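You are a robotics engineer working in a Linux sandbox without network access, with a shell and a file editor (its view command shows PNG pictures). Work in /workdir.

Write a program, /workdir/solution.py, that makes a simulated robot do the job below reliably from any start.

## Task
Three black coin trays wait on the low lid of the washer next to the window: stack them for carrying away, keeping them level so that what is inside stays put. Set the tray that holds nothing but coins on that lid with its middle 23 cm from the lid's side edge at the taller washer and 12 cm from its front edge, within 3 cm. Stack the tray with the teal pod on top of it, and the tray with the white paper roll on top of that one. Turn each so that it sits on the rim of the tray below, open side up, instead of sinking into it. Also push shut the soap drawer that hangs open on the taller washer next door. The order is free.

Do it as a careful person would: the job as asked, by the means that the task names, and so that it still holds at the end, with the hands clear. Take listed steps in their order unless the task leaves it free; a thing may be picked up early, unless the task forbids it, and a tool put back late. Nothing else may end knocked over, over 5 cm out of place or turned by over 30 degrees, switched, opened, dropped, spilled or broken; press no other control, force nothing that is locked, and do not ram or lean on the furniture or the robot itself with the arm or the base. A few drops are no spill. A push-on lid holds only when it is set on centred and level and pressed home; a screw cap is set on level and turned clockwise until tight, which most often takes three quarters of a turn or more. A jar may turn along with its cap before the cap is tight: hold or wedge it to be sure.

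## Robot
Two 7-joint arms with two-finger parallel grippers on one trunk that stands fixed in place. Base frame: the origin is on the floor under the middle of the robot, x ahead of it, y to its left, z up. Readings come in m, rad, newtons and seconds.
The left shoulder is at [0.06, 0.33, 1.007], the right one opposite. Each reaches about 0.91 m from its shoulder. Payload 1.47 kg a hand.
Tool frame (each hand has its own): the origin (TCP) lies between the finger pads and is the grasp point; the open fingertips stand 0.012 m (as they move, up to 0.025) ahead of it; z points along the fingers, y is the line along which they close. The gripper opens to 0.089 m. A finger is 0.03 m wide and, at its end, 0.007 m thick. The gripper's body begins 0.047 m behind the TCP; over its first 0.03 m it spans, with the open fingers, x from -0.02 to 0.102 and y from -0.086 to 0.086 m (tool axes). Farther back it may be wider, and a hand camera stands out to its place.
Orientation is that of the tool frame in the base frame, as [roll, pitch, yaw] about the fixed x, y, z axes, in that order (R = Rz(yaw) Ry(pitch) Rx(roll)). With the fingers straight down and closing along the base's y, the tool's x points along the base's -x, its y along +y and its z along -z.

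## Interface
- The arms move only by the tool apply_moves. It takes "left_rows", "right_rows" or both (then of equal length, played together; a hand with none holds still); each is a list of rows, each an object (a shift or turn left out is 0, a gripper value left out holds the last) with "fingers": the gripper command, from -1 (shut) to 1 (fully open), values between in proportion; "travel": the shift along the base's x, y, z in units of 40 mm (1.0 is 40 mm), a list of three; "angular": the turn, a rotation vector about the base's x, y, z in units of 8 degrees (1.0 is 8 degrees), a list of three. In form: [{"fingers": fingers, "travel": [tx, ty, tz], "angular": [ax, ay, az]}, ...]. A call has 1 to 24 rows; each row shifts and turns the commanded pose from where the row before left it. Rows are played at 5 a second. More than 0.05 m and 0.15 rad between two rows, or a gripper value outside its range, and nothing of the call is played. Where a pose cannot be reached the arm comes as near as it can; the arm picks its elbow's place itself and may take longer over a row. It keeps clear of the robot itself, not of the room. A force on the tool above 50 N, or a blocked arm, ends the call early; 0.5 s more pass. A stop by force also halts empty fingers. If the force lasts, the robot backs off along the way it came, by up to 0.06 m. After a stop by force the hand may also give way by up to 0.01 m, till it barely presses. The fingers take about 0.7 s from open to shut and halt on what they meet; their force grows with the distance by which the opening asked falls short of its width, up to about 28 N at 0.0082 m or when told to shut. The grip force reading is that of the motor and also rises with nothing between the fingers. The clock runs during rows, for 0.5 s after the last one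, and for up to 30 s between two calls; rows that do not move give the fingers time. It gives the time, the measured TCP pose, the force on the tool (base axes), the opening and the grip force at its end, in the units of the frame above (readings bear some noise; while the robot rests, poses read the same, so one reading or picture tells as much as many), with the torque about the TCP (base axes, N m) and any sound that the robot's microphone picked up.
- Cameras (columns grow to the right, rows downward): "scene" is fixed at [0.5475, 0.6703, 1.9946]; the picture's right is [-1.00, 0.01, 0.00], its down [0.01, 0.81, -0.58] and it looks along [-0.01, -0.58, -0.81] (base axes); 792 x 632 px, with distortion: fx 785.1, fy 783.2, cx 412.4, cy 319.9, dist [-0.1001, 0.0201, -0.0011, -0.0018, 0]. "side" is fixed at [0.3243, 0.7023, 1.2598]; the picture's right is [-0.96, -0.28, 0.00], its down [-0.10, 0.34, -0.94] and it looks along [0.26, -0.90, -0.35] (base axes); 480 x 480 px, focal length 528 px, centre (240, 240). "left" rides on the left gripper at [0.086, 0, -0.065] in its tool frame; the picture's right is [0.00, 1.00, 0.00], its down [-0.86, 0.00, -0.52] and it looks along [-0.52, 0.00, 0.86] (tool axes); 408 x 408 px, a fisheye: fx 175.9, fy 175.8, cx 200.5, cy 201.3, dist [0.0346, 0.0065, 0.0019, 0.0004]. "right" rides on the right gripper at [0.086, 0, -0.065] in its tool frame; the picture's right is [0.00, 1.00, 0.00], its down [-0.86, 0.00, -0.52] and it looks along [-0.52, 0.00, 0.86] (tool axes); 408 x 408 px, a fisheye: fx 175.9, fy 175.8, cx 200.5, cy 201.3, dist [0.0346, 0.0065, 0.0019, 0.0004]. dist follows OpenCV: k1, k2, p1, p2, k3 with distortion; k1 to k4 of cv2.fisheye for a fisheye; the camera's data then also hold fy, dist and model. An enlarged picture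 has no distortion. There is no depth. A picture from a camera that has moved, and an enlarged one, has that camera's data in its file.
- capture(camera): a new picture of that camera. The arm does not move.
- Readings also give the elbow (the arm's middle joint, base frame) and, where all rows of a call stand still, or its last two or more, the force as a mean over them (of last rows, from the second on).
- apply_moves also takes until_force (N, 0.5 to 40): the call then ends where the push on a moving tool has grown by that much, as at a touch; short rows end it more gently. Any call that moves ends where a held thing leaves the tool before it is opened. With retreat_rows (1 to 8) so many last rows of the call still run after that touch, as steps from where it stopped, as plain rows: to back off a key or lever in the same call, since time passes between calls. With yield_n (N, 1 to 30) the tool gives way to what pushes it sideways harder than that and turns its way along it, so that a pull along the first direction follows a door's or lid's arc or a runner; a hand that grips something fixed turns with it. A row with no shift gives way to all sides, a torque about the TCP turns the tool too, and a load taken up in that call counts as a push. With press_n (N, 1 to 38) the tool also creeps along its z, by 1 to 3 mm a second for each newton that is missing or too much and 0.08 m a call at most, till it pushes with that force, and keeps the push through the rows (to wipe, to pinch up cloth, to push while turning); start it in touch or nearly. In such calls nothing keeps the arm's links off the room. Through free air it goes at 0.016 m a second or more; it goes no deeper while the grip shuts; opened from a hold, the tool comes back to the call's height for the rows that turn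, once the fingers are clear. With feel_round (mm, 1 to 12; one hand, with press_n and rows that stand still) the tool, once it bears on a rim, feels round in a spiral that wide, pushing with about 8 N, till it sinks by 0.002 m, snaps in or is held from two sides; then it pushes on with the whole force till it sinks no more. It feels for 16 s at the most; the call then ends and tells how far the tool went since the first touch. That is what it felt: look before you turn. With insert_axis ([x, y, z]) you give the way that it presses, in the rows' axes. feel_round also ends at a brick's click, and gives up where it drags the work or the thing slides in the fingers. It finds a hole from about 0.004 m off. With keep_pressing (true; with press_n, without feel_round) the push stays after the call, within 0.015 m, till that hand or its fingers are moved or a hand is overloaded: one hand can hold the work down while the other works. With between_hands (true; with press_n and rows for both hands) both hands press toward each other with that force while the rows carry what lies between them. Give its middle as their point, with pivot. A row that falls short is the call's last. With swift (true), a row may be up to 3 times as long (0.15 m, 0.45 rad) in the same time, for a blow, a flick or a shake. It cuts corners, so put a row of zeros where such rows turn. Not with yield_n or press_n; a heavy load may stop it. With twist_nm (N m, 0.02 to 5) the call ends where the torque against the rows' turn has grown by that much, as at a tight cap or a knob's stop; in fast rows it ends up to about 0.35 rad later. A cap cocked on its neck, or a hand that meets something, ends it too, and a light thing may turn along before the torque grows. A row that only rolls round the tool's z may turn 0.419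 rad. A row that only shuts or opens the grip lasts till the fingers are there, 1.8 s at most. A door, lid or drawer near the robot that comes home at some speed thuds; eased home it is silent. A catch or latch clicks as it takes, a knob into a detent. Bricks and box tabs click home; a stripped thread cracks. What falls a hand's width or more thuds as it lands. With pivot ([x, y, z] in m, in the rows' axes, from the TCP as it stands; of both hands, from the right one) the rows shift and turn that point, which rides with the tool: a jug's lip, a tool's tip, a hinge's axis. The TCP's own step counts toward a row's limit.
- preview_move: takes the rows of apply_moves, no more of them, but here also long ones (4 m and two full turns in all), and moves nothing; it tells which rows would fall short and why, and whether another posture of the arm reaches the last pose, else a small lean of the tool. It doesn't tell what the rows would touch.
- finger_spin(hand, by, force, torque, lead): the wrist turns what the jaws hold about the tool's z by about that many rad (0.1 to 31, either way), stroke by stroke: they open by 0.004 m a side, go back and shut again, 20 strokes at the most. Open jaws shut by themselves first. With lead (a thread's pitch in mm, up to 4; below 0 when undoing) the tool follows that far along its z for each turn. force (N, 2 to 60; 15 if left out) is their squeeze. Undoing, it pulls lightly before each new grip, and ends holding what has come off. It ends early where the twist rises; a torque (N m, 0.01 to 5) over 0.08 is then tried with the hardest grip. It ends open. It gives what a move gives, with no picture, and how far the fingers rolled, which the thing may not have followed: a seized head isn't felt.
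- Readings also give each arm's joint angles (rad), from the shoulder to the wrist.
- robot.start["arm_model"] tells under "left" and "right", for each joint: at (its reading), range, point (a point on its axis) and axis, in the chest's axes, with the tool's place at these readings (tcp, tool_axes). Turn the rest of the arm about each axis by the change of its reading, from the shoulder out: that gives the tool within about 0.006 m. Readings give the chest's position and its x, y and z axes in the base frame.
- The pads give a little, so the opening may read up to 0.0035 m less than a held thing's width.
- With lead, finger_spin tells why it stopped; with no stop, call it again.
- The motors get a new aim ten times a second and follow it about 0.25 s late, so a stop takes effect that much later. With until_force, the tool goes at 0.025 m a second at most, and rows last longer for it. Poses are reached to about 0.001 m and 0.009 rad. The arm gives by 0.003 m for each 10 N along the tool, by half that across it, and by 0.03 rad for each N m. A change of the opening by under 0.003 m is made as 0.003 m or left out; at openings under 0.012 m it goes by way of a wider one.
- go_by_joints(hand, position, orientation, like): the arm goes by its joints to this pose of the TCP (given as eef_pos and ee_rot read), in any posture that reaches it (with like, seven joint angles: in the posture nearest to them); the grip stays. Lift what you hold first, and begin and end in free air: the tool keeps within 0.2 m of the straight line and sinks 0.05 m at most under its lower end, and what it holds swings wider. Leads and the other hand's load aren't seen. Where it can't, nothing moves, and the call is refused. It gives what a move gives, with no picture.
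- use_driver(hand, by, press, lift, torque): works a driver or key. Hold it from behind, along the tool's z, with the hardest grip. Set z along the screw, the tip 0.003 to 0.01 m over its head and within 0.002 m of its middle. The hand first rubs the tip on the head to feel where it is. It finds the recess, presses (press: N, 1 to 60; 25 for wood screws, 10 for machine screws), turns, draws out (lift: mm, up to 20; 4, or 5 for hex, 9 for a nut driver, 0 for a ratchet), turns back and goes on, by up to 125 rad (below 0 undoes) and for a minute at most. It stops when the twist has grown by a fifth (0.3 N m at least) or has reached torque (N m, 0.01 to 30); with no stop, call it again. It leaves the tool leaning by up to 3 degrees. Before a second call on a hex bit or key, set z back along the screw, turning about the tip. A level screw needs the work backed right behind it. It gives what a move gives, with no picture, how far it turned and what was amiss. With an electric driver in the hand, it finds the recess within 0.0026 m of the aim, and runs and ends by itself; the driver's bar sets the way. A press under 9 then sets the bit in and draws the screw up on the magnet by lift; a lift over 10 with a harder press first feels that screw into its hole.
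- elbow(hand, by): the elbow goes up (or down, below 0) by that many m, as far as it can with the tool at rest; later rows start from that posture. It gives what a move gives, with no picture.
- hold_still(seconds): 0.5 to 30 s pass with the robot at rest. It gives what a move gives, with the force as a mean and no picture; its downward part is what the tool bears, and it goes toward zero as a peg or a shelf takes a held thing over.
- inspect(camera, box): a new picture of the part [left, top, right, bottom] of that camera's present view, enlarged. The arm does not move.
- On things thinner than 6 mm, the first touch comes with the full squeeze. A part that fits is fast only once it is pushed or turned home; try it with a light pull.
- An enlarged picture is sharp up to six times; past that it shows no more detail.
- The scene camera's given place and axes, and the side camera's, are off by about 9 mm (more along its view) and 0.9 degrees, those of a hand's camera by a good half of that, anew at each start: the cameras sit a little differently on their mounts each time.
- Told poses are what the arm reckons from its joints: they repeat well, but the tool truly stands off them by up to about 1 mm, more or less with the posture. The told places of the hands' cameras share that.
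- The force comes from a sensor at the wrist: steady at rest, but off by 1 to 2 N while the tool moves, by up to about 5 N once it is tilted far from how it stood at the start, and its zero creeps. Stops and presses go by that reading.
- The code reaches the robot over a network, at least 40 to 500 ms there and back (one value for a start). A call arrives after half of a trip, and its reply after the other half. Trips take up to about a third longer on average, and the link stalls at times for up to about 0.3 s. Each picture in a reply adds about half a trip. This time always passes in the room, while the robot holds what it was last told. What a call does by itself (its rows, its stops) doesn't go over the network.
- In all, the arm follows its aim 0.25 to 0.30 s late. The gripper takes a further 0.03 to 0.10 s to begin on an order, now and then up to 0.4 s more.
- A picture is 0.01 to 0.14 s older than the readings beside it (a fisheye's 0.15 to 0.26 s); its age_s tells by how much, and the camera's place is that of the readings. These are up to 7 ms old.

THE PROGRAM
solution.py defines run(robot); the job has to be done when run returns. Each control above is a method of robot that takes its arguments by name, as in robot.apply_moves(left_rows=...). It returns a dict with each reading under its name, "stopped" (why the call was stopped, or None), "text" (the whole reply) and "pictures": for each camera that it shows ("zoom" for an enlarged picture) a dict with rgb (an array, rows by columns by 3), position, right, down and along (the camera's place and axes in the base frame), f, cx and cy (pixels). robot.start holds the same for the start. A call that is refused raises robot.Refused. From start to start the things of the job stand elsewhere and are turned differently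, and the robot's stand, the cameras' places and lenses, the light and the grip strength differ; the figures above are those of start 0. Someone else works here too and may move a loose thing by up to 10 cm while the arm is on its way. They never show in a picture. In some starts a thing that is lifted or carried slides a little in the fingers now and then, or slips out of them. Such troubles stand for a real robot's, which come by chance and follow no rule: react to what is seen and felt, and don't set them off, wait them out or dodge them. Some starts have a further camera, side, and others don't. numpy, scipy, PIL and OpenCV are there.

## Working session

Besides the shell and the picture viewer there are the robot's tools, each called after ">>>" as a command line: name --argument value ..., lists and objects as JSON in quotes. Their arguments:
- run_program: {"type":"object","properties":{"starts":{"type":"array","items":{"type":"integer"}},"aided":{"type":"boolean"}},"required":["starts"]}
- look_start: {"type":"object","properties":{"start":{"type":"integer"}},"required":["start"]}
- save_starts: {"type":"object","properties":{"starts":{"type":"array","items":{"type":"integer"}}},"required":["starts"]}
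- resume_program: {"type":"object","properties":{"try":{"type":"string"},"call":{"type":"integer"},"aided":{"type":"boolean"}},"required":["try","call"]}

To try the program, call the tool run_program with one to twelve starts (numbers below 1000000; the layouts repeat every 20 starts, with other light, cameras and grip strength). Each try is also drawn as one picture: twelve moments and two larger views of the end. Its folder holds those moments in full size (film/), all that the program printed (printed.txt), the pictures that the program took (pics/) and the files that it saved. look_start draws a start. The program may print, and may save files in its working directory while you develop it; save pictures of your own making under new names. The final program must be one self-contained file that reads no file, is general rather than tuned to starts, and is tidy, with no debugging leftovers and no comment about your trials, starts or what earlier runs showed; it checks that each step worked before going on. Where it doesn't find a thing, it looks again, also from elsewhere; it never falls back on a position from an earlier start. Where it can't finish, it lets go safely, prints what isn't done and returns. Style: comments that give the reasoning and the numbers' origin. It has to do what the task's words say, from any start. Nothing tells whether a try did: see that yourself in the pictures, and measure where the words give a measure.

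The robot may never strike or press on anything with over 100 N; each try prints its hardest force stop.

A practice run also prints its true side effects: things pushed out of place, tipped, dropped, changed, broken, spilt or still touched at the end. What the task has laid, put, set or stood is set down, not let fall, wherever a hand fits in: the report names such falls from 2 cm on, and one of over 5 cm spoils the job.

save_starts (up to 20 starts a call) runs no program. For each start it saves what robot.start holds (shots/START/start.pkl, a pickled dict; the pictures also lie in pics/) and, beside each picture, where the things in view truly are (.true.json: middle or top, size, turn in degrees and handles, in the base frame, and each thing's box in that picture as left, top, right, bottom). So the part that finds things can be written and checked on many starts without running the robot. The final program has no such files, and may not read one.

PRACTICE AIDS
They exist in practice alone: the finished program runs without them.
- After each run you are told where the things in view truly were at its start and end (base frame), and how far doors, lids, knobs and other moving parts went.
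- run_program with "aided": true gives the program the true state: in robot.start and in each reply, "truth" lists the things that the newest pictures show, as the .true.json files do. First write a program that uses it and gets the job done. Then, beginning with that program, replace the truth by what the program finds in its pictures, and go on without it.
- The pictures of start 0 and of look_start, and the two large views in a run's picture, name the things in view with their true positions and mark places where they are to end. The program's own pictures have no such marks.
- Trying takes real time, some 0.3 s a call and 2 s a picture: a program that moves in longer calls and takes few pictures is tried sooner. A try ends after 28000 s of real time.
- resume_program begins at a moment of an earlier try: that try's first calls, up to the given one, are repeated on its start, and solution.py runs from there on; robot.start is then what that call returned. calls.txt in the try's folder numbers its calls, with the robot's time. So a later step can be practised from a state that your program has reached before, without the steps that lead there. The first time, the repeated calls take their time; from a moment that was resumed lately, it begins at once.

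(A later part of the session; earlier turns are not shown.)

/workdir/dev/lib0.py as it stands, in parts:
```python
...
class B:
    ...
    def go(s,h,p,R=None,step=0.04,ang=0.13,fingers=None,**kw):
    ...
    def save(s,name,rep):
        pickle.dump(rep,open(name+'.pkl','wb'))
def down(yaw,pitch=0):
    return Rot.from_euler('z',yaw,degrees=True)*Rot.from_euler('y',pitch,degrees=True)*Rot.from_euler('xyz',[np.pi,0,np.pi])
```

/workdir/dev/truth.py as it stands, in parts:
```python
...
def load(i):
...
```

```bash
cd /workdir; ls runs/002_start1 runs/002_start1/pics; cat runs/002_start1/calls.txt; python3 -c "
import cv2,numpy as np,pickle
d='runs/002_start1/'
ims=[]
for n in ['z0','c0','z1','c1','z2','z3','z4','z5']:
    r=pickle.load(open(d+n+'.pkl','rb'))
    for c,p in r['pictures'].items():
        im=p['rgb'][:,:,::-1]; print(n,c,im.shape,p['f'],p['cx'],p['cy'],p['along'])
        im=(255*(im/255.)**0.6).astype('uint8')
        ims.append(cv2.resize(im,(500,500),interpolation=cv2.INTER_CUBIC))
cv2.imwrite(f'dev/m1.png',np.vstack([np.hstack(ims[:4]),np.hstack(ims[4:])]))
"
```

```text
runs/002_start1:
c0.pkl
c1.pkl
calls.txt
film
film.png
pics
printed.txt
solution.py
z0.pkl
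z1.pkl
z2.pkl
z3.pkl
z4.pkl
z5.pkl

runs/002_start1/pics:
000_left.json
000_left.png
000_right.json
000_right.png
000_scene.json
000_scene.png
000_side.json
000_side.png
001_zoom.json
001_zoom.png
003_right.json
003_right.png
004_zoom.json
004_zoom.png
007_right.json
007_right.png
008_zoom.json
008_zoom.png
010_zoom.json
010_zoom.png
011_zoom.json
011_zoom.png
012_zoom.json
012_zoom.png
1 0.2 s inspect
2 3.1 s apply_moves
3 3.4 s capture
4 3.7 s inspect
5 5.6 s apply_moves
6 5.8 s capture
7 6.2 s inspect
8 8.0 s apply_moves
9 8.3 s inspect
10 8.6 s inspect
11 9.0 s inspect
z0 zoom (480, 480, 3) 2797.0 -672.0 288.0 [ 0.2847 -0.1918 -0.9392]
c0 right (408, 408, 3) 175.9 200.5 201.3 [ 0.5169 -0.0014 -0.856 ]
z1 zoom (408, 408, 3) 463.0 205.5 208.0 [ 0.5171 -0.0014 -0.856 ]
c1 right (408, 408, 3) 175.9 200.5 201.3 [ 5.195e-01 -4.000e-04 -8.545e-01]
z2 zoom (408, 408, 3) 334.9 205.2 207.3 [ 5.194e-01 -8.000e-04 -8.545e-01]
z3 zoom (408, 408, 3) 334.9 205.2 207.3 [ 0.517   0.0028 -0.856 ]
z4 zoom (480, 480, 3) 998.9 68.6 411.4 [ 0.2847 -0.1918 -0.9392]
z5 zoom (632, 792, 3) 1604.7 482.4 -227.2 [-0.1084  0.2506 -0.962 ]
```

View /workdir/dev/m1.png

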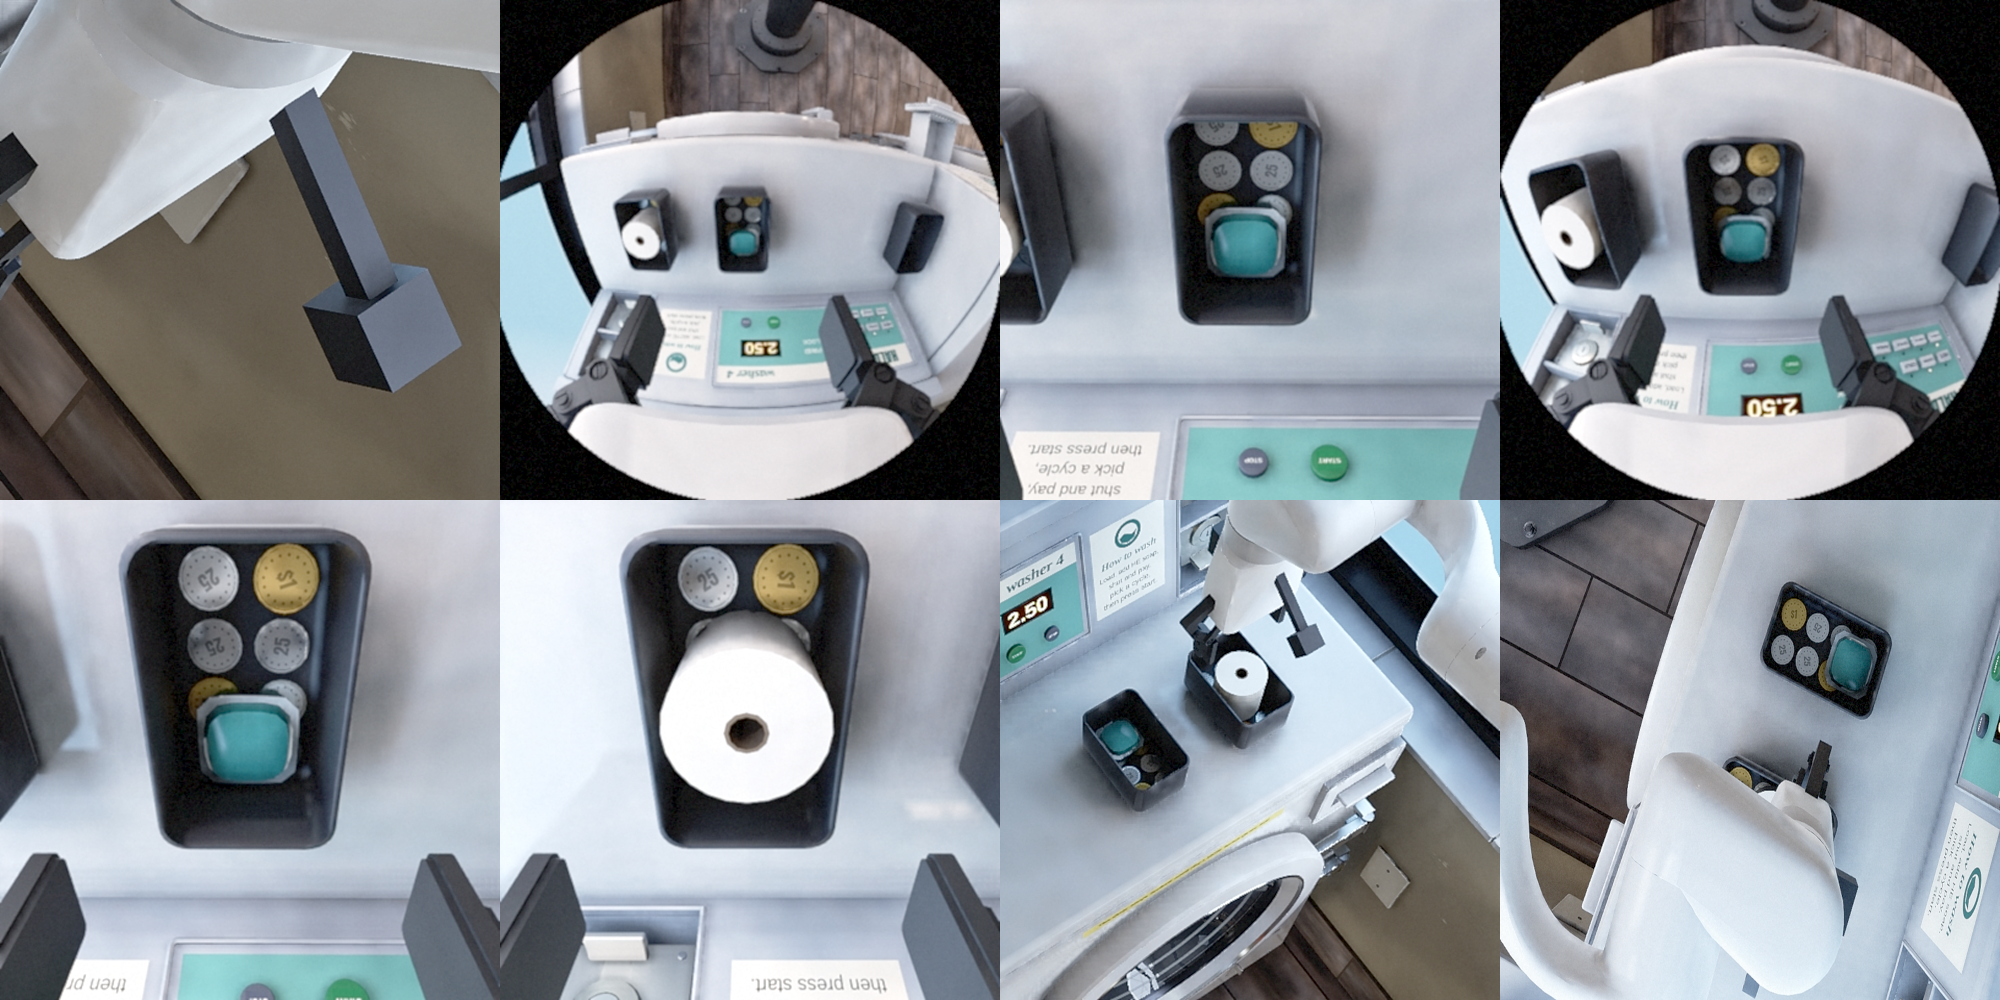

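```bash
cd /workdir; cat dev/lib0.py > solution.py; cat >> solution.py <<'E'
def flip(yaw,pitch,roll=0):
    # camera on far side; leaning so the tool points toward 'yaw'
    return Rot.from_euler('z',yaw,degrees=True)*Rot.from_euler('y',-pitch,degrees=True)*Rot.from_euler('x',roll,degrees=True)*Rot.from_euler('x',np.pi)
def run(robot):
    b=B(robot)
    def shot(name,h='right',boxes=([70,50,330,310],)):
        r=robot.capture(camera=h); b.save(name,r)
        for i,bx in enumerate(boxes):
            r=robot.inspect(camera=h,box=bx); b.save(name+'_z%d'%i,r)
        print(name,r[h+'_joint angles'],r[h+'_elbow'])
    b.go('right',[0.42,-0.2,1.2],down(-90)); print(b.last['right_joint angles'])
    b.go('right',[0.45,-0.2,1.2],flip(0,20)); print(b.last['right_joint angles'])
    shot('v0')
    b.go('right',[0.62,-0.15,1.15],flip(0,30)); shot('v1')
    b.go('right',[0.64,-0.25,1.08],flip(0,30)); shot('v2')
    b.go('right',[0.64,-0.25,1.08],flip(70,20)); shot('v3')
    b.go('right',[0.60,-0.25,1.08],flip(-60,30)); shot('v4')
    b.go('right',[0.60,-0.05,1.12],flip(0,45)); shot('v5')
    b.go('right',[0.62,0.05,1.10],flip(30,45)); shot('v6')
    b.go('right',[0.45,0.05,1.10],flip(30,70)); shot('v7')
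    b.go('right',[0.40,-0.15,1.00],flip(0,70)); shot('v8')
    b.go('right',[0.40,-0.10,1.10],flip(0,0))
    # the left camera looks at the right gripper
    b.go('left',[0.36,0.40,1.15],down(90))
    b.go('left',[0.38,0.30,1.15],flip(-90,60)) 
    b.go('left',[0.40,0.20,1.10],flip(-90,110)); print(b.last['text'])
    for k,f in enumerate([1,0.7,-0.4,-1]):
        b.last=robot.apply_moves(right_rows=[{'fingers':f}]*3); print(f,b.last['right_gripper_width'],b.last['right_finger_force'])
        if k in (0,3): shot('g%d'%k,'left',([100,80,300,280],))
        shot('f%d'%k,'right',([60,130,340,408],))
    b.go('right',[0.40,-0.10,1.10],flip(90,0))
    for k,f in enumerate([1,0.7,-0.4,-1]):
        b.last=robot.apply_moves(right_rows=[{'fingers':f}]*3)
        shot('h%d'%k,'left',([100,80,300,280],))
E
```

```text
(no output)
```

>>> run_program --starts '[1]' --aided true

```text
start 1: the program crashed; ended at 8 s after 4 calls; force stops 0; side effects: none; picture: runs/003_start1/film.png
truly, at the start (base frame, m): washer 1 coin tray middle [0.691, 0.139, 0.933], turned -90.0 degrees; washer 4 lid top [0.69, -0.161, 0.905], turned -90.0 degrees; washer 2 coin tray middle [0.68, -0.17, 0.933], turned -90.0 degrees; washer 3 coin tray middle [0.68, -0.32, 0.933], turned -90.0 degrees; washer 3 soap drawer middle [0.506, 0.257, 0.794], slid to 0.1 (shut 0.0, open 0.15); washer 3 cold key middle [0.561, 0.594, 0.959], slid to -0.0 (shut 0.0, open 0.003); washer 3 warm key middle [0.561, 0.628, 0.959], slid to -0.0 (shut 0.0, open 0.003); washer 3 hot key middle [0.561, 0.662, 0.959], slid to -0.0 (shut 0.0, open 0.003); washer 3 quick key middle [0.556, 0.594, 0.927], slid to -0.0 (shut 0.0, open 0.003); washer 3 gentle key middle [0.556, 0.628, 0.927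], slid to -0.0 (shut 0.0, open 0.003); washer 3 rinse key middle [0.556, 0.56, 0.927], slid to -0.0 (shut 0.0, open 0.003); washer 3 normal key middle [0.556, 0.662, 0.927], slid to -0.0 (shut 0.0, open 0.003); washer 3 start key middle [0.557, 0.435, 0.934], slid to -0.0 (shut 0.0, open 0.003); washer 3 vault lock middle [0.59, 0.775, 0.93], turned to 0.0 degrees (shut 0.0, open 90.0); dollar coin middle [0.638, -0.154, 0.91], turned 17.0 degrees; quarter middle [0.638, -0.186, 0.91], turned -57.0 degrees
truly, at the end (base frame, m): washer 1 coin tray middle [0.691, 0.139, 0.933], turned -90.0 degrees; washer 4 lid top [0.69, -0.161, 0.905], turned -90.0 degrees; washer 2 coin tray middle [0.68, -0.17, 0.933], turned -90.0 degrees; washer 3 coin tray middle [0.68, -0.32, 0.933], turned -90.0 degrees; washer 3 soap drawer middle [0.506, 0.257, 0.794], slid to 0.1 (shut 0.0, open 0.15); washer 3 cold key middle [0.561, 0.594, 0.959], slid to -0.0 (shut 0.0, open 0.003); washer 3 warm key middle [0.561, 0.628, 0.959], slid to -0.0 (shut 0.0, open 0.003); washer 3 hot key middle [0.561, 0.662, 0.959], slid to -0.0 (shut 0.0, open 0.003); washer 3 quick key middle [0.556, 0.594, 0.927], slid to -0.0 (shut 0.0, open 0.003); washer 3 gentle key middle [0.556, 0.628, 0.927], slid to -0.0 (shut 0.0, open 0.003); washer 3 rinse key middle [0.556, 0.56, 0.927], slid to -0.0 (shut 0.0, open 0.003); washer 3 normal key middle [0.556, 0.662, 0.927], slid to -0.0 (shut 0.0, open 0.003); quarter middle [0.638, -0.186, 0.91], turned -57.0 degrees; dollar coin middle [0.638, -0.154, 0.91], turned 17.0 degrees; dollar coin middle [0.638, -0.304, 0.91], turned -5.0 degrees; quarter middle [0.666, -0.185, 0.91], turned -70.0 degrees
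truly, parts that move: washer 3 soap drawer slides from 0 (shut) to 150 (open) mm: 100 at the start, 100 to 100 on the way, 100 at the end; washer 3 cold key slides from 0 (shut) to 3 (open) mm: -0 at the start, -0 to -0 on the way, -0 at the end; washer 3 warm key slides from 0 (shut) to 3 (open) mm: -0 at the start, -0 to -0 on the way, -0 at the end; washer 3 hot key slides from 0 (shut) to 3 (open) mm: -0 at the start, -0 to -0 on the way, -0 at the end; washer 3 quick key slides from 0 (shut) to 3 (open) mm: -0 at the start, -0 to -0 on the way, -0 at the end; washer 3 gentle key slides from 0 (shut) to 3 (open) mm: -0 at the start, -0 to -0 on the way, -0 at the end; washer 3 rinse key slides from 0 (shut) to 3 (open) mm: -0 at the start, -0 to -0 on the way, -0 at the end; washer 3 normal key slides from 0 (shut) to 3 (open) mm: -0 at the start, -0 to -0 on the way, -0 at the end
go right [ 0.42 -0.2   1.2 ] -> [ 0.4202 -0.2004  1.2003] rot err 0.0057 None [-0.3, -0.2, 0.0] t 3.3 []
[0.785, -0.243, -0.353, 1.599, -0.082, 1.77, -1.141]
go right [ 0.45 -0.2   1.2 ] -> [ 0.4497 -0.2008  1.2003] rot err 0.0038 None [-0.2, -0.6, -0.3] t 6.8 []
[0.517, -0.428, -0.086, 1.89, -0.185, 1.361, 0.44]
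Traceback (most recent call last):
  File "solution.py", line 37, in run
    shot('v0')
    ~~~~^^^^^^
  File "solution.py", line 34, in shot
    print(name,r[h+'_joint angles'],r[h+'_elbow'])
               ~^^^^^^^^^^^^^^^^^^^
KeyError: 'right_joint angles'
```

```bash
cd /workdir; sed -i "s/print(name,r\[h+'_joint angles'\],r\[h+'_elbow'\])/b.save(name+'_state',b.last)/" solution.py; python3 -c "
import pickle; r=pickle.load(open('runs/003_start1/v0.pkl','rb')); print(r.keys())"
```

```text
dict_keys(['stopped', 'text', 'taken', 'truth', 'pictures'])
```

>>> run_program --starts '[1]'

```text
start 1: the program ran to its end; ended at 68 s after 61 calls; force stops 0; side effects: none; picture: runs/004_start1/film.png
truly, at the start (base frame, m): washer 1 coin tray middle [0.691, 0.139, 0.933], turned -90.0 degrees; washer 4 lid top [0.69, -0.161, 0.905], turned -90.0 degrees; washer 2 coin tray middle [0.68, -0.17, 0.933], turned -90.0 degrees; washer 3 coin tray middle [0.68, -0.32, 0.933], turned -90.0 degrees; washer 3 soap drawer middle [0.506, 0.257, 0.794], slid to 0.1 (shut 0.0, open 0.15); washer 3 cold key middle [0.561, 0.594, 0.959], slid to -0.0 (shut 0.0, open 0.003); washer 3 warm key middle [0.561, 0.628, 0.959], slid to -0.0 (shut 0.0, open 0.003); washer 3 hot key middle [0.561, 0.662, 0.959], slid to -0.0 (shut 0.0, open 0.003); washer 3 quick key middle [0.556, 0.594, 0.927], slid to -0.0 (shut 0.0, open 0.003); washer 3 gentle key middle [0.556, 0.628, 0.927], slid to -0.0 (shut 0.0, open 0.003); washer 3 rinse key middle [0.556, 0.56, 0.927], slid to -0.0 (shut 0.0, open 0.003); washer 3 normal key middle [0.556, 0.662, 0.927], slid to -0.0 (shut 0.0, open 0.003); washer 3 start key middle [0.557, 0.435, 0.934], slid to -0.0 (shut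 0.0, open 0.003); washer 3 vault lock middle [0.59, 0.775, 0.93], turned to 0.0 degrees (shut 0.0, open 90.0); dollar coin middle [0.638, -0.154, 0.91], turned 17.0 degrees; quarter middle [0.638, -0.186, 0.91], turned -57.0 degrees
truly, at the end (base frame, m): washer 1 coin tray middle [0.691, 0.139, 0.933], turned -90.0 degrees; washer 4 lid top [0.69, -0.161, 0.905], turned -90.0 degrees; washer 2 coin tray middle [0.68, -0.17, 0.933], turned -90.0 degrees; washer 3 coin tray middle [0.68, -0.32, 0.933], turned -90.0 degrees; washer 3 soap drawer middle [0.506, 0.257, 0.794], slid to 0.1 (shut 0.0, open 0.15); washer 3 stop key middle [0.557, 0.385, 0.934], slid to -0.0 (shut 0.0, open 0.003); washer 3 start key middle [0.557, 0.435, 0.934], slid to -0.0 (shut 0.0, open 0.003); dollar coin middle [0.638, -0.154, 0.91], turned 17.0 degrees; quarter middle [0.638, -0.186, 0.91], turned -57.0 degrees; quarter middle [0.666, -0.155, 0.91], turned 172.0 degrees; quarter middle [0.666, -0.185, 0.91], turned -70.0 degrees; washer 3 rinse key middle [0.556, 0.56, 0.927], slid to -0.0 (shut 0.0, open 0.003); washer 3 cold key middle [0.561, 0.594, 0.959], slid to -0.0 (shut 0.0, open 0.003); dollar coin middle [0.694, -0.186, 0.91], turned -36.0 degrees; detergent pod middle [0.71, -0.17, 0.92], turned -90.0 degrees; dollar coin middle [0.638, -0.304, 0.91], turned -5.0 degrees
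truly, parts that move: washer 3 soap drawer slides from 0 (shut) to 150 (open) mm: 100 at the start, 100 to 100 on the way, 100 at the end; washer 3 cold key slides from 0 (shut) to 3 (open) mm: -0 at the start, -0 to -0 on the way, -0 at the end; washer 3 warm key slides from 0 (shut) to 3 (open) mm: -0 at the start, -0 to -0 on the way, -0 at the end; washer 3 hot key slides from 0 (shut) to 3 (open) mm: -0 at the start, -0 to -0 on the way, -0 at the end; washer 3 quick key slides from 0 (shut) to 3 (open) mm: -0 at the start, -0 to -0 on the way, -0 at the end; washer 3 gentle key slides from 0 (shut) to 3 (open) mm: -0 at the start, -0 to -0 on the way, -0 at the end; washer 3 rinse key slides from 0 (shut) to 3 (open) mm: -0 at the start, -0 to -0 on the way, -0 at the end; washer 3 normal key slides from 0 (shut) to 3 (open) mm: -0 at the start, -0 to -0 on the way, -0 at the end
, -0.243, -0.353, 1.597, -0.08, 1.772, -1.141]
go right [ 0.45 -0.2   1.2 ] -> [ 0.4497 -0.2007  1.2002] rot err 0.0021 None [-0.2, -0.5, 0.3] t 6.7 []
[0.517, -0.428, -0.087, 1.89, -0.183, 1.36, 0.443]
go right [ 0.62 -0.15  1.15] -> [ 0.6203 -0.1499  1.1481] rot err 0.0089 None [0.1, -0.3, 0.1] t 9.3 []
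go right [ 0.64 -0.25  1.08] -> [ 0.6396 -0.2505  1.0816] rot err 0.0039 None [0.0, -0.3, 0.0] t 11.6 []
go right [ 0.64 -0.25  1.08] -> [ 0.6394 -0.249   1.0789] rot err 0.0065 None [0.0, -0.3, 0.3] t 15.1 []
go right [ 0.6  -0.25  1.08] -> [ 0.5999 -0.2504  1.0811] rot err 0.0075 None [-0.1, -0.4, 0.1] t 20.1 []
go right [ 0.6  -0.05  1.12] -> [ 0.6004 -0.0497  1.1202] rot err 0.0039 None [0.0, -0.5, 0.1] t 23.4 []
go right [0.62 0.05 1.1 ] -> [0.6208 0.0494 1.1007] rot err 0.0067 None [-0.1, -0.1, 0.2] t 25.9 []
go right [0.45 0.05 1.1 ] -> [0.4483 0.0491 1.0987] rot err 0.0048 None [-0.1, -0.6, -0.7] t 28.5 []
go right [ 0.4  -0.15  1.  ] -> [ 0.4006 -0.1485  1.0009] rot err 0.0077 None [-0.1, -0.8, -0.1] t 32.0 []
go right [ 0.4 -0.1  1.1] -> [ 0.3999 -0.1007  1.0993] rot err 0.007 None [-0.2, 0.0, 0.1] t 36.2 []
go left [0.36 0.4  1.15] -> [0.3594 0.3994 1.151 ] rot err 0.0042 None [0.2, 0.1, 0.0] t 40.4 []
go left [0.38 0.3  1.15] -> [0.3623 0.3911 1.1509] rot err 0.9562 None [0.2, 0.2, 0.3] t 42.4 []
go left [0.4 0.2 1.1] -> [0.3623 0.3911 1.1509] rot err 1.8289 None [0.2, 0.2, 0.3] t 43.4 []
time: 43.4
left_eef_pos: [0.3623, 0.3911, 1.1509]
left_ee_rot: [3.141, -0.091, -1.572]
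left_wrist_force: [0.2, 0.2, 0.3]
left_torque: [-0.02, 0.04, 0.0]
left_gripper_width: 0.0888
left_finger_force: 0.1
left_joint angles: [-2.583, -1.461, 0.436, 1.775, 0.949, 2.697, 3.058]
left_elbow: [0.3139, 0.197, 1.087]
left hand out of reach, approached as far as the arm can: row 1 (row 1: the arm would meet the robot's body; short by 0.013 m and 0.122 rad)
right_eef_pos: [0.4003, -0.1015, 1.0993]
right_ee_rot: [-3.138, 0.0, 0.005]
right_wrist_force: [-0.1, 0.0, 0.0]
right_torque: [0.0, -0.01, 0.0]
right_gripper_width: 0.0888
right_finger_force: 0.0
right_joint angles: [0.949, -0.243, -0.309, 1.902, -0.07, 1.468, 0.651]
right_elbow: [0.0599, -0.357, 1.303]
left joints allow a turn about the tool's z of: [6.283, 0.0]
chest position: [-0.0001, 0.0, 1.0071]
chest axes: [[1.0, 0.0, 0.0], [0.0, 1.0, 0.0], [0.0, 0.0, 1.0]]
1 0.0888 0.1
0.7 0.076 0.0
-0.4 0.0264 0.1
-1 0.0 20.9
go right [ 0.4 -0.1  1.1] -> [ 0.3999 -0.1004  1.0998] rot err 0.0031 None [0.1, 0.0, 0.1] t 57.6 []
```

```bash
cd /workdir; cat > dev/mont.py <<'E'
import cv2,numpy as np
def mont(ims,cols,out,size=None,gamma=1.0,labels=None):
    L=[]
    for i,im in enumerate(ims):
        if gamma!=1: im=(255*(im/255.)**gamma).astype('uint8')
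        if size: im=cv2.resize(im,size,interpolation=cv2.INTER_CUBIC if size[0]>im.shape[1] else cv2.INTER_AREA)
        im=np.ascontiguousarray(im)
        if labels: cv2.putText(im,str(labels[i]),(5,20),0,0.6,(0,255,255),2)
        L.append(im)
    while len(L)%cols: L.append(L[0]*0)
    cv2.imwrite(out,np.vstack([np.hstack(L[i:i+cols]) for i in range(0,len(L),cols)]))
E
python3 -c "
import sys; sys.path.insert(0,'dev')
from mont import *
import pickle
d='runs/004_start1/'
names=['v%d'%i for i in range(9)]+['f0','v1_z0','v2_z0','v3_z0','v5_z0','v6_z0','v7_z0','f0_z0','f1_z0','f2_z0','f3_z0']
ims=[list(pickle.load(open(d+n+'.pkl','rb'))['pictures'].values())[0]['rgb'][:,:,::-1] for n in names]
mont(ims,5,'dev/m1.png',labels=names)
"
```

```text
(no output)
```

View /workdir/dev/m1.png

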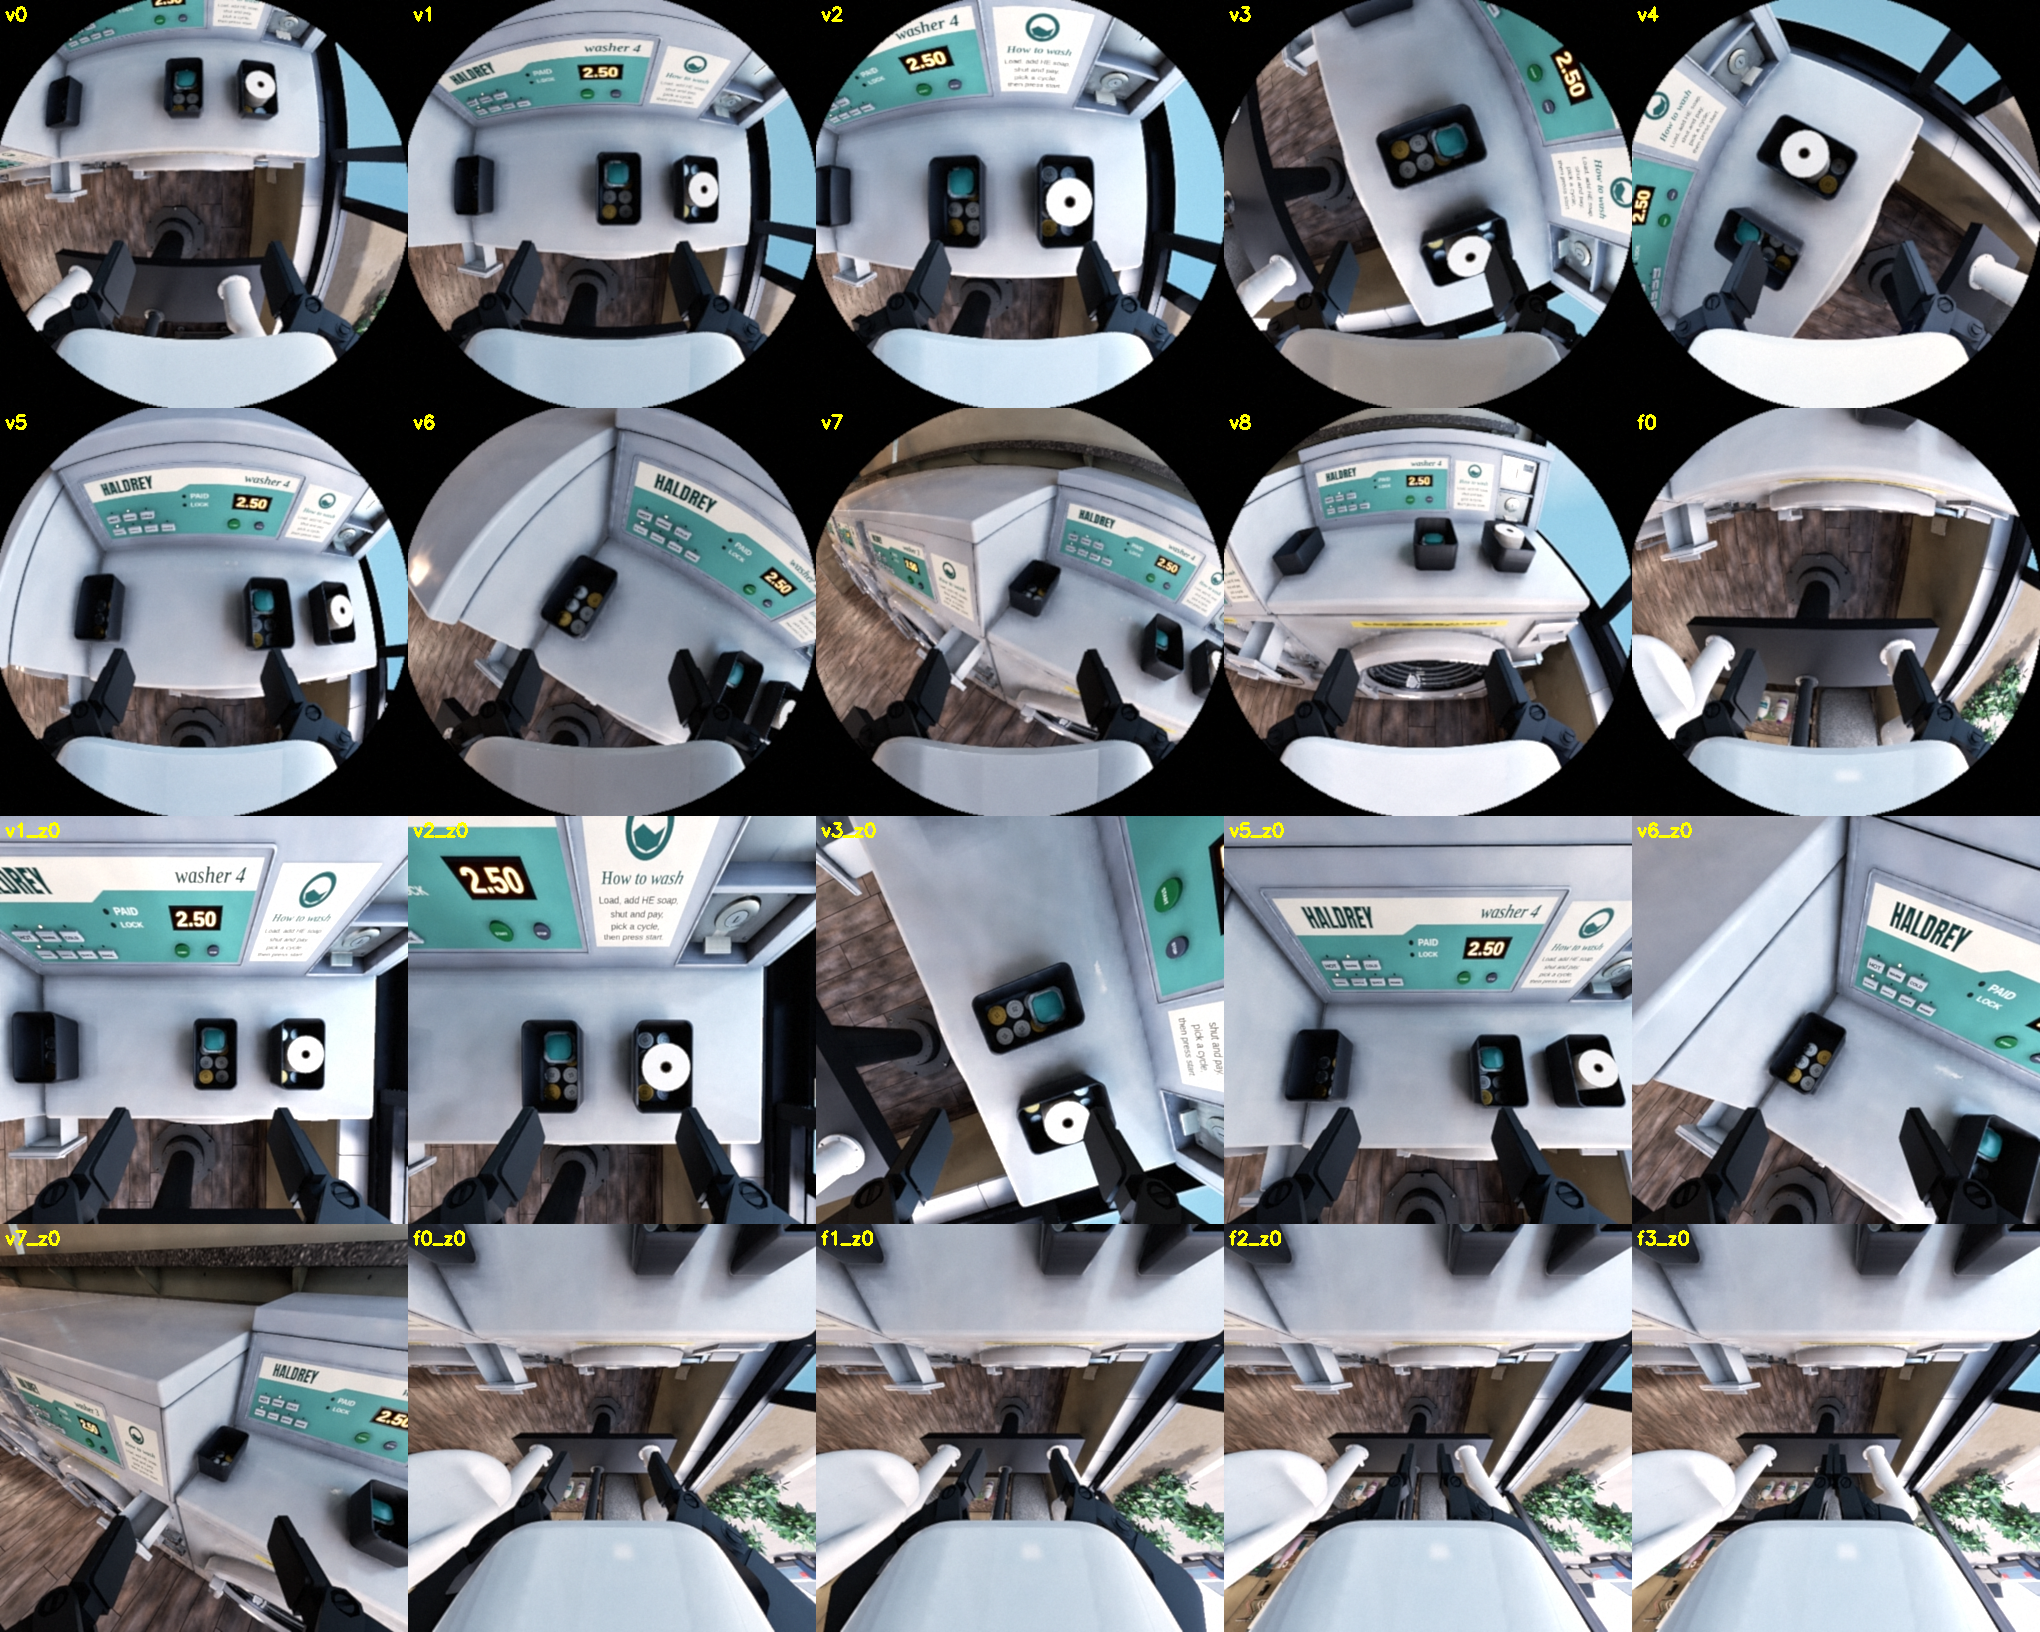

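```bash
cd /workdir; cat > dev/vis0.py <<'E'
import numpy as np, cv2, pickle
from scipy.spatial.transform import Rotation as Rot
from scipy.spatial import ConvexHull
from scipy.ndimage import map_coordinates, gaussian_filter
from scipy.optimize import least_squares
class View:
    def __init__(s,p):
        s.rgb=p['rgb']; s.p=np.array(p['position'],float)
        u,_,vt=np.linalg.svd(np.array([p['right'],p['down'],p['along']],float).T); s.R=u@vt
        s.f=np.array([p['f'],p.get('fy',p['f'])]); s.c=np.array([p['cx'],p['cy']]); s.model=p.get('model'); s.dist=p.get('dist')
        s.grey=s.rgb.astype(np.float32).mean(2)
    def pose(s,m):
        return s.p+s.R@m[:3], s.R@Rot.from_rotvec(m[3:]).as_matrix()
    def project(s,X,m=np.zeros(6)):
        p,R=s.pose(m); q=(X-p)@R
        if s.model=='fisheye':
            r=np.hypot(q[...,0],q[...,1])+1e-12; t=np.arctan2(r,q[...,2]); k=s.dist; t2=t*t
            xy=q[...,:2]*(t*(1+t2*(k[0]+t2*(k[1]+t2*(k[2]+t2*k[3]))))/r)[...,None]
        else:
            xy=q[...,:2]/np.maximum(q[...,2:],1e-6)
            if s.model=='radial':
                k1,k2,p1,p2,k3=s.dist; x,y=xy[...,0],xy[...,1]; r2=x*x+y*y; g=1+r2*(k1+r2*(k2+r2*k3))
                xy=np.stack([x*g+2*p1*x*y+p2*(r2+2*x*x),y*g+p1*(r2+2*y*y)+2*p2*x*y],-1)
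        return xy*s.f+s.c
def outline(a,b,r,n=5):
    P=[]
    for k,(sx,sy) in enumerate([(1,1),(-1,1),(-1,-1),(1,-1)]):
        t=np.linspace(0,np.pi/2,n)+k*np.pi/2
        P.append(np.c_[sx*(a-r)+r*np.cos(t),sy*(b-r)+r*np.sin(t)])
    return np.vstack(P)
def verts(sh):
    a,b,r,a2,b2,r2,h=sh
    return np.vstack([np.c_[outline(a,b,r),np.full(20,h)],np.c_[outline(a2,b2,r2),np.zeros(20)]])
def place(V,t): return Rot.from_euler('z',t[3]).apply(V)+t[:3]
def sil(v,m,W):
    p,_=v.pose(m); d=W.mean(0)-p; d/=np.linalg.norm(d); e1=np.cross(d,[0.3,0.9,0.1]); e1/=np.linalg.norm(e1); e2=np.cross(d,e1)
    q=W-p; xy=np.c_[q@e1,q@e2]/(q@d)[:,None]; idx=ConvexHull(xy).vertices
    A=[];Bb=[];T=[]
    for i,j in zip(idx,np.roll(idx,-1)):
        n=max(1,int(round(np.linalg.norm(W[i]-W[j])/0.004)))
        for k in range(n): A.append(i);Bb.append(j);T.append((k+.5)/n)
    return np.array(A),np.array(Bb),np.array(T)[:,None]
def edges(v,m,W,rad):
    A,B,T=sil(v,m,W); X=W[A]*(1-T)+W[B]*T; u=v.project(X,m); t=v.project(X+0.01*(W[B]-W[A]),m)-u; t/=np.linalg.norm(t,axis=1)[:,None]
    n=np.c_[t[:,1],-t[:,0]]; n*=np.sign(((u-v.project(W.mean(0),m))*n).sum(1))[:,None]
    s=np.arange(-rad-2,rad+2.01,0.25); P=u[:,None]+s[None,:,None]*n[:,None]
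    I=map_coordinates(v.grey,[P[...,1],P[...,0]],order=1,cval=np.nan)
    g=I[:,8:]-I[:,:-8]; g=np.nan_to_num(g); k=g.argmax(1); sc=s[4:-4]
    ok=(g.max(1)>25)&~np.isnan(I).any(1)&(k>0)&(k<g.shape[1]-1)
    w=np.clip(g-0.6*g.max(1)[:,None],0,None)*(abs(sc[None]-sc[k][:,None])<2); off=(w*sc).sum(1)/(w.sum(1)+1e-9)
    return A[ok],B[ok],T[ok],(u+off[:,None]*n)[ok],n[ok]
def pic(f): return list(pickle.load(open(f,'rb'))['pictures'].values())[0]
E
cat > dev/cal1.py <<'E'
import sys; sys.path.insert(0,'dev')
from vis0 import *
from mont import *
d='runs/004_start1/'
for names in (['v%d'%i for i in (0,1,2,3,4,5,6,7,8)],['v%d_z0'%i for i in (0,1,2,3,4,5,6,7,8)]):
    views=[View(pic(d+n+'.pkl')) for n in names]
    trays=[np.array([x,y,0.905,0]) for x,y in[(0.691,0.139),(0.68,-0.17),(0.68,-0.32)]]
    x=np.r_[np.zeros(6),0.062,0.038,0.01,0.059,0.035,0.008,0.056,0,0]
    for rad in (8,5,3,2,2):
        E=[(v,t,edges(v,x[:6],place(verts(x[6:13]),t),rad)) for v in views for t in trays]
        def res(x):
            out=[]
            for v,t,(A,B,T,u,n) in E:
                W=place(verts(x[6:13]),t); out.append(((v.project(W[A]*(1-T)+W[B]*T,x[:6])-u+(x[13:] if len(sys.argv)>1 else 0))*n).sum(1))
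            return np.concatenate(out+[x[13:]*0.01])
        r=least_squares(res,x,loss='cauchy',f_scale=0.5,x_scale=0.001); x=r.x
    print(np.round(x[:13]*1000,1),x[13:],np.median(abs(r.fun)),len(r.fun))
np.save('dev/m1.npy',x[:6])
ims=[]
for v in views:
    im=cv2.resize(v.rgb[:,:,::-1],None,fx=2,fy=2,interpolation=cv2.INTER_CUBIC)
    for t in trays:
        for q in v.project(place(verts(x[6:13]),t),x[:6]):
            if abs(q).max()<1e4: cv2.circle(im,tuple(((q+.5)*2*16-8).astype(int)),16,(0,0,255),-1,cv2.LINE_AA,4)
    ims.append(im)
mont([ims[i] for i in (3,8)],2,'dev/m1.png')
E
python3 dev/cal1.py; python3 dev/cal1.py 1
```

```text
[ 3.4 -1.4  1.1  0.3 -2.9 -0.6 61.  37.2 10.6 57.6 34.9  3.5 53.7] [0. 0.] 0.27559167523684863 2545
[ 3.1 -1.4  1.1  1.  -3.2 -0.5 61.  37.2 10.9 57.8 34.6  3.3 54.2] [0. 0.] 0.25223978870698605 2130
[ 2.9 -1.3  1.   0.8 -9.8 -1.  61.  37.2 10.8 57.3 34.8  2.7 53.9] [-1.49612671  0.02948924] 0.2709434749320292 2538
[ 3.7 -1.9  1.3  1.6 -2.8 -0.3 61.  37.2 11.  58.1 34.6  4.  53.9] [ 0.47546002 -0.42312273] 0.2515061029281008 2064
```

View /workdir/dev/m1.png

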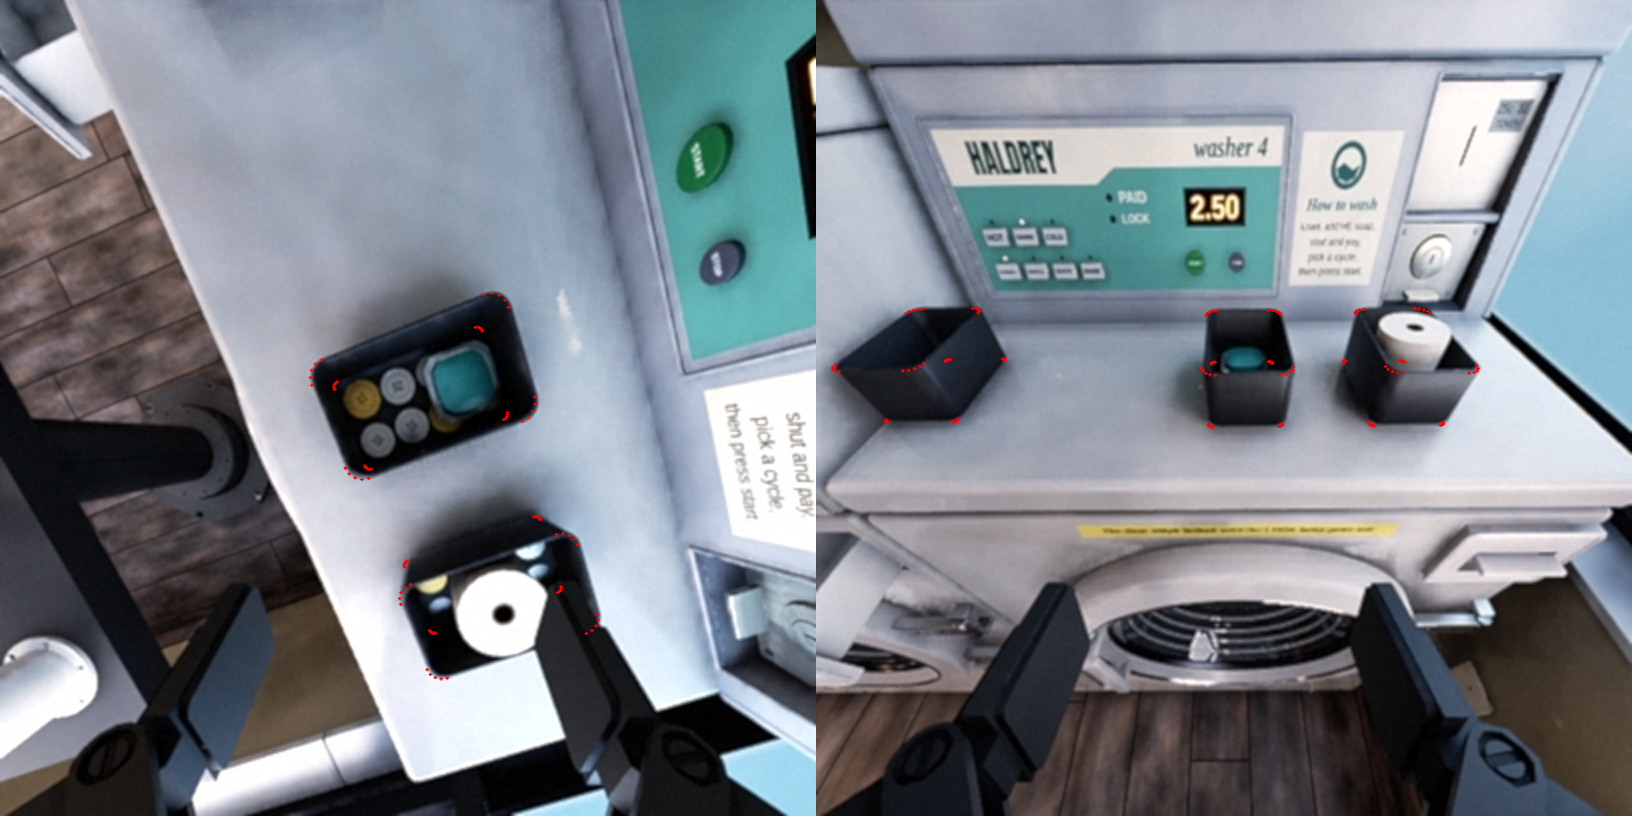

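```bash
cd /workdir; cat > dev/rect.py <<'E'
import sys; sys.path.insert(0,'dev')
from vis0 import *
from mont import *
def rect(v,m,o,e1,e2,r1,r2,ppm=1000,grid=0.05):
    a=np.arange(r1[0],r1[1],1/ppm); b=np.arange(r2[0],r2[1],1/ppm)
    X=np.array(o)+a[None,:,None]*np.array(e1)+b[:,None,None]*np.array(e2)
    u=v.project(X,m).astype(np.float32); im=cv2.remap(v.rgb[:,:,::-1],u[...,0],u[...,1],cv2.INTER_CUBIC).copy()
    for g in np.arange(np.ceil(r1[0]/grid)*grid,r1[1],grid):
        x=int(round((g-r1[0])*ppm)); im[::4,min(x,im.shape[1]-1)]=(0,0,255); cv2.putText(im,'%d'%round(g*100),(x+2,12),0,0.4,(0,255,255),1)
    for g in np.arange(np.ceil(r2[0]/grid)*grid,r2[1],grid):
        y=int(round((g-r2[0])*ppm)); im[min(y,im.shape[0]-1),::4]=(0,0,255); cv2.putText(im,'%d'%round(g*100),(2,y-2),0,0.4,(0,255,255),1)
    return im
if __name__=='__main__':
    from truth import load
    for i in range(20):
        s,T=load(i); lid=T['washer 4 lid']; a=np.radians(lid['yaw']+90); ex=np.array([np.cos(a),np.sin(a)]); ey=np.array([-ex[1],ex[0]])
        o=np.array(lid['top'][:2])-0.14*ex+0.341*ey
        for n,x in T.items():
            if n.startswith('washer 4') and 'key' in n and i<8: d=np.array(x['centre'][:2])-o; print(i,n,round(d@ex,3),round(d@ey,3),x['centre'][2],x['axis'])
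    d='runs/004_start1/'; m=np.load('dev/m1.npy')
    V={n:View(pic(d+n+'.pkl')) for n in ['v1_z0','v5_z0','v6_z0','v7_z0','v8_z0','v1','v8','v7']}
    o=[0.55,0.18,0]
    ims=[rect(V['v1_z0'],m,[0.55,0.18,0.905],[0,-1,0],[-1,0,0],(-0.1,0.8),(-0.35,0.15)),rect(V['v5_z0'],m,[0.55,0.18,0.905],[0,-1,0],[-1,0,0],(-0.1,0.8),(-0.35,0.15)),
      rect(V['v6_z0'],m,[0.55,0.19,0],[1,0,0],[0,0,-1],(-0.2,0.7),(-1.25,-0.75)),rect(V['v7_z0'],m,[0.55,0.19,0],[1,0,0],[0,0,-1],(-0.2,0.7),(-1.25,-0.75))]
    mont([i[:500,:900] for i in ims],2,'dev/m1.png')
E
python3 dev/rect.py
```

```text
6 washer 4 start key 0.297 -0.294 0.971 [0.7, -0.7, -0.16]
6 washer 4 stop key 0.298 -0.345 0.971 [0.7, -0.7, -0.16]
```

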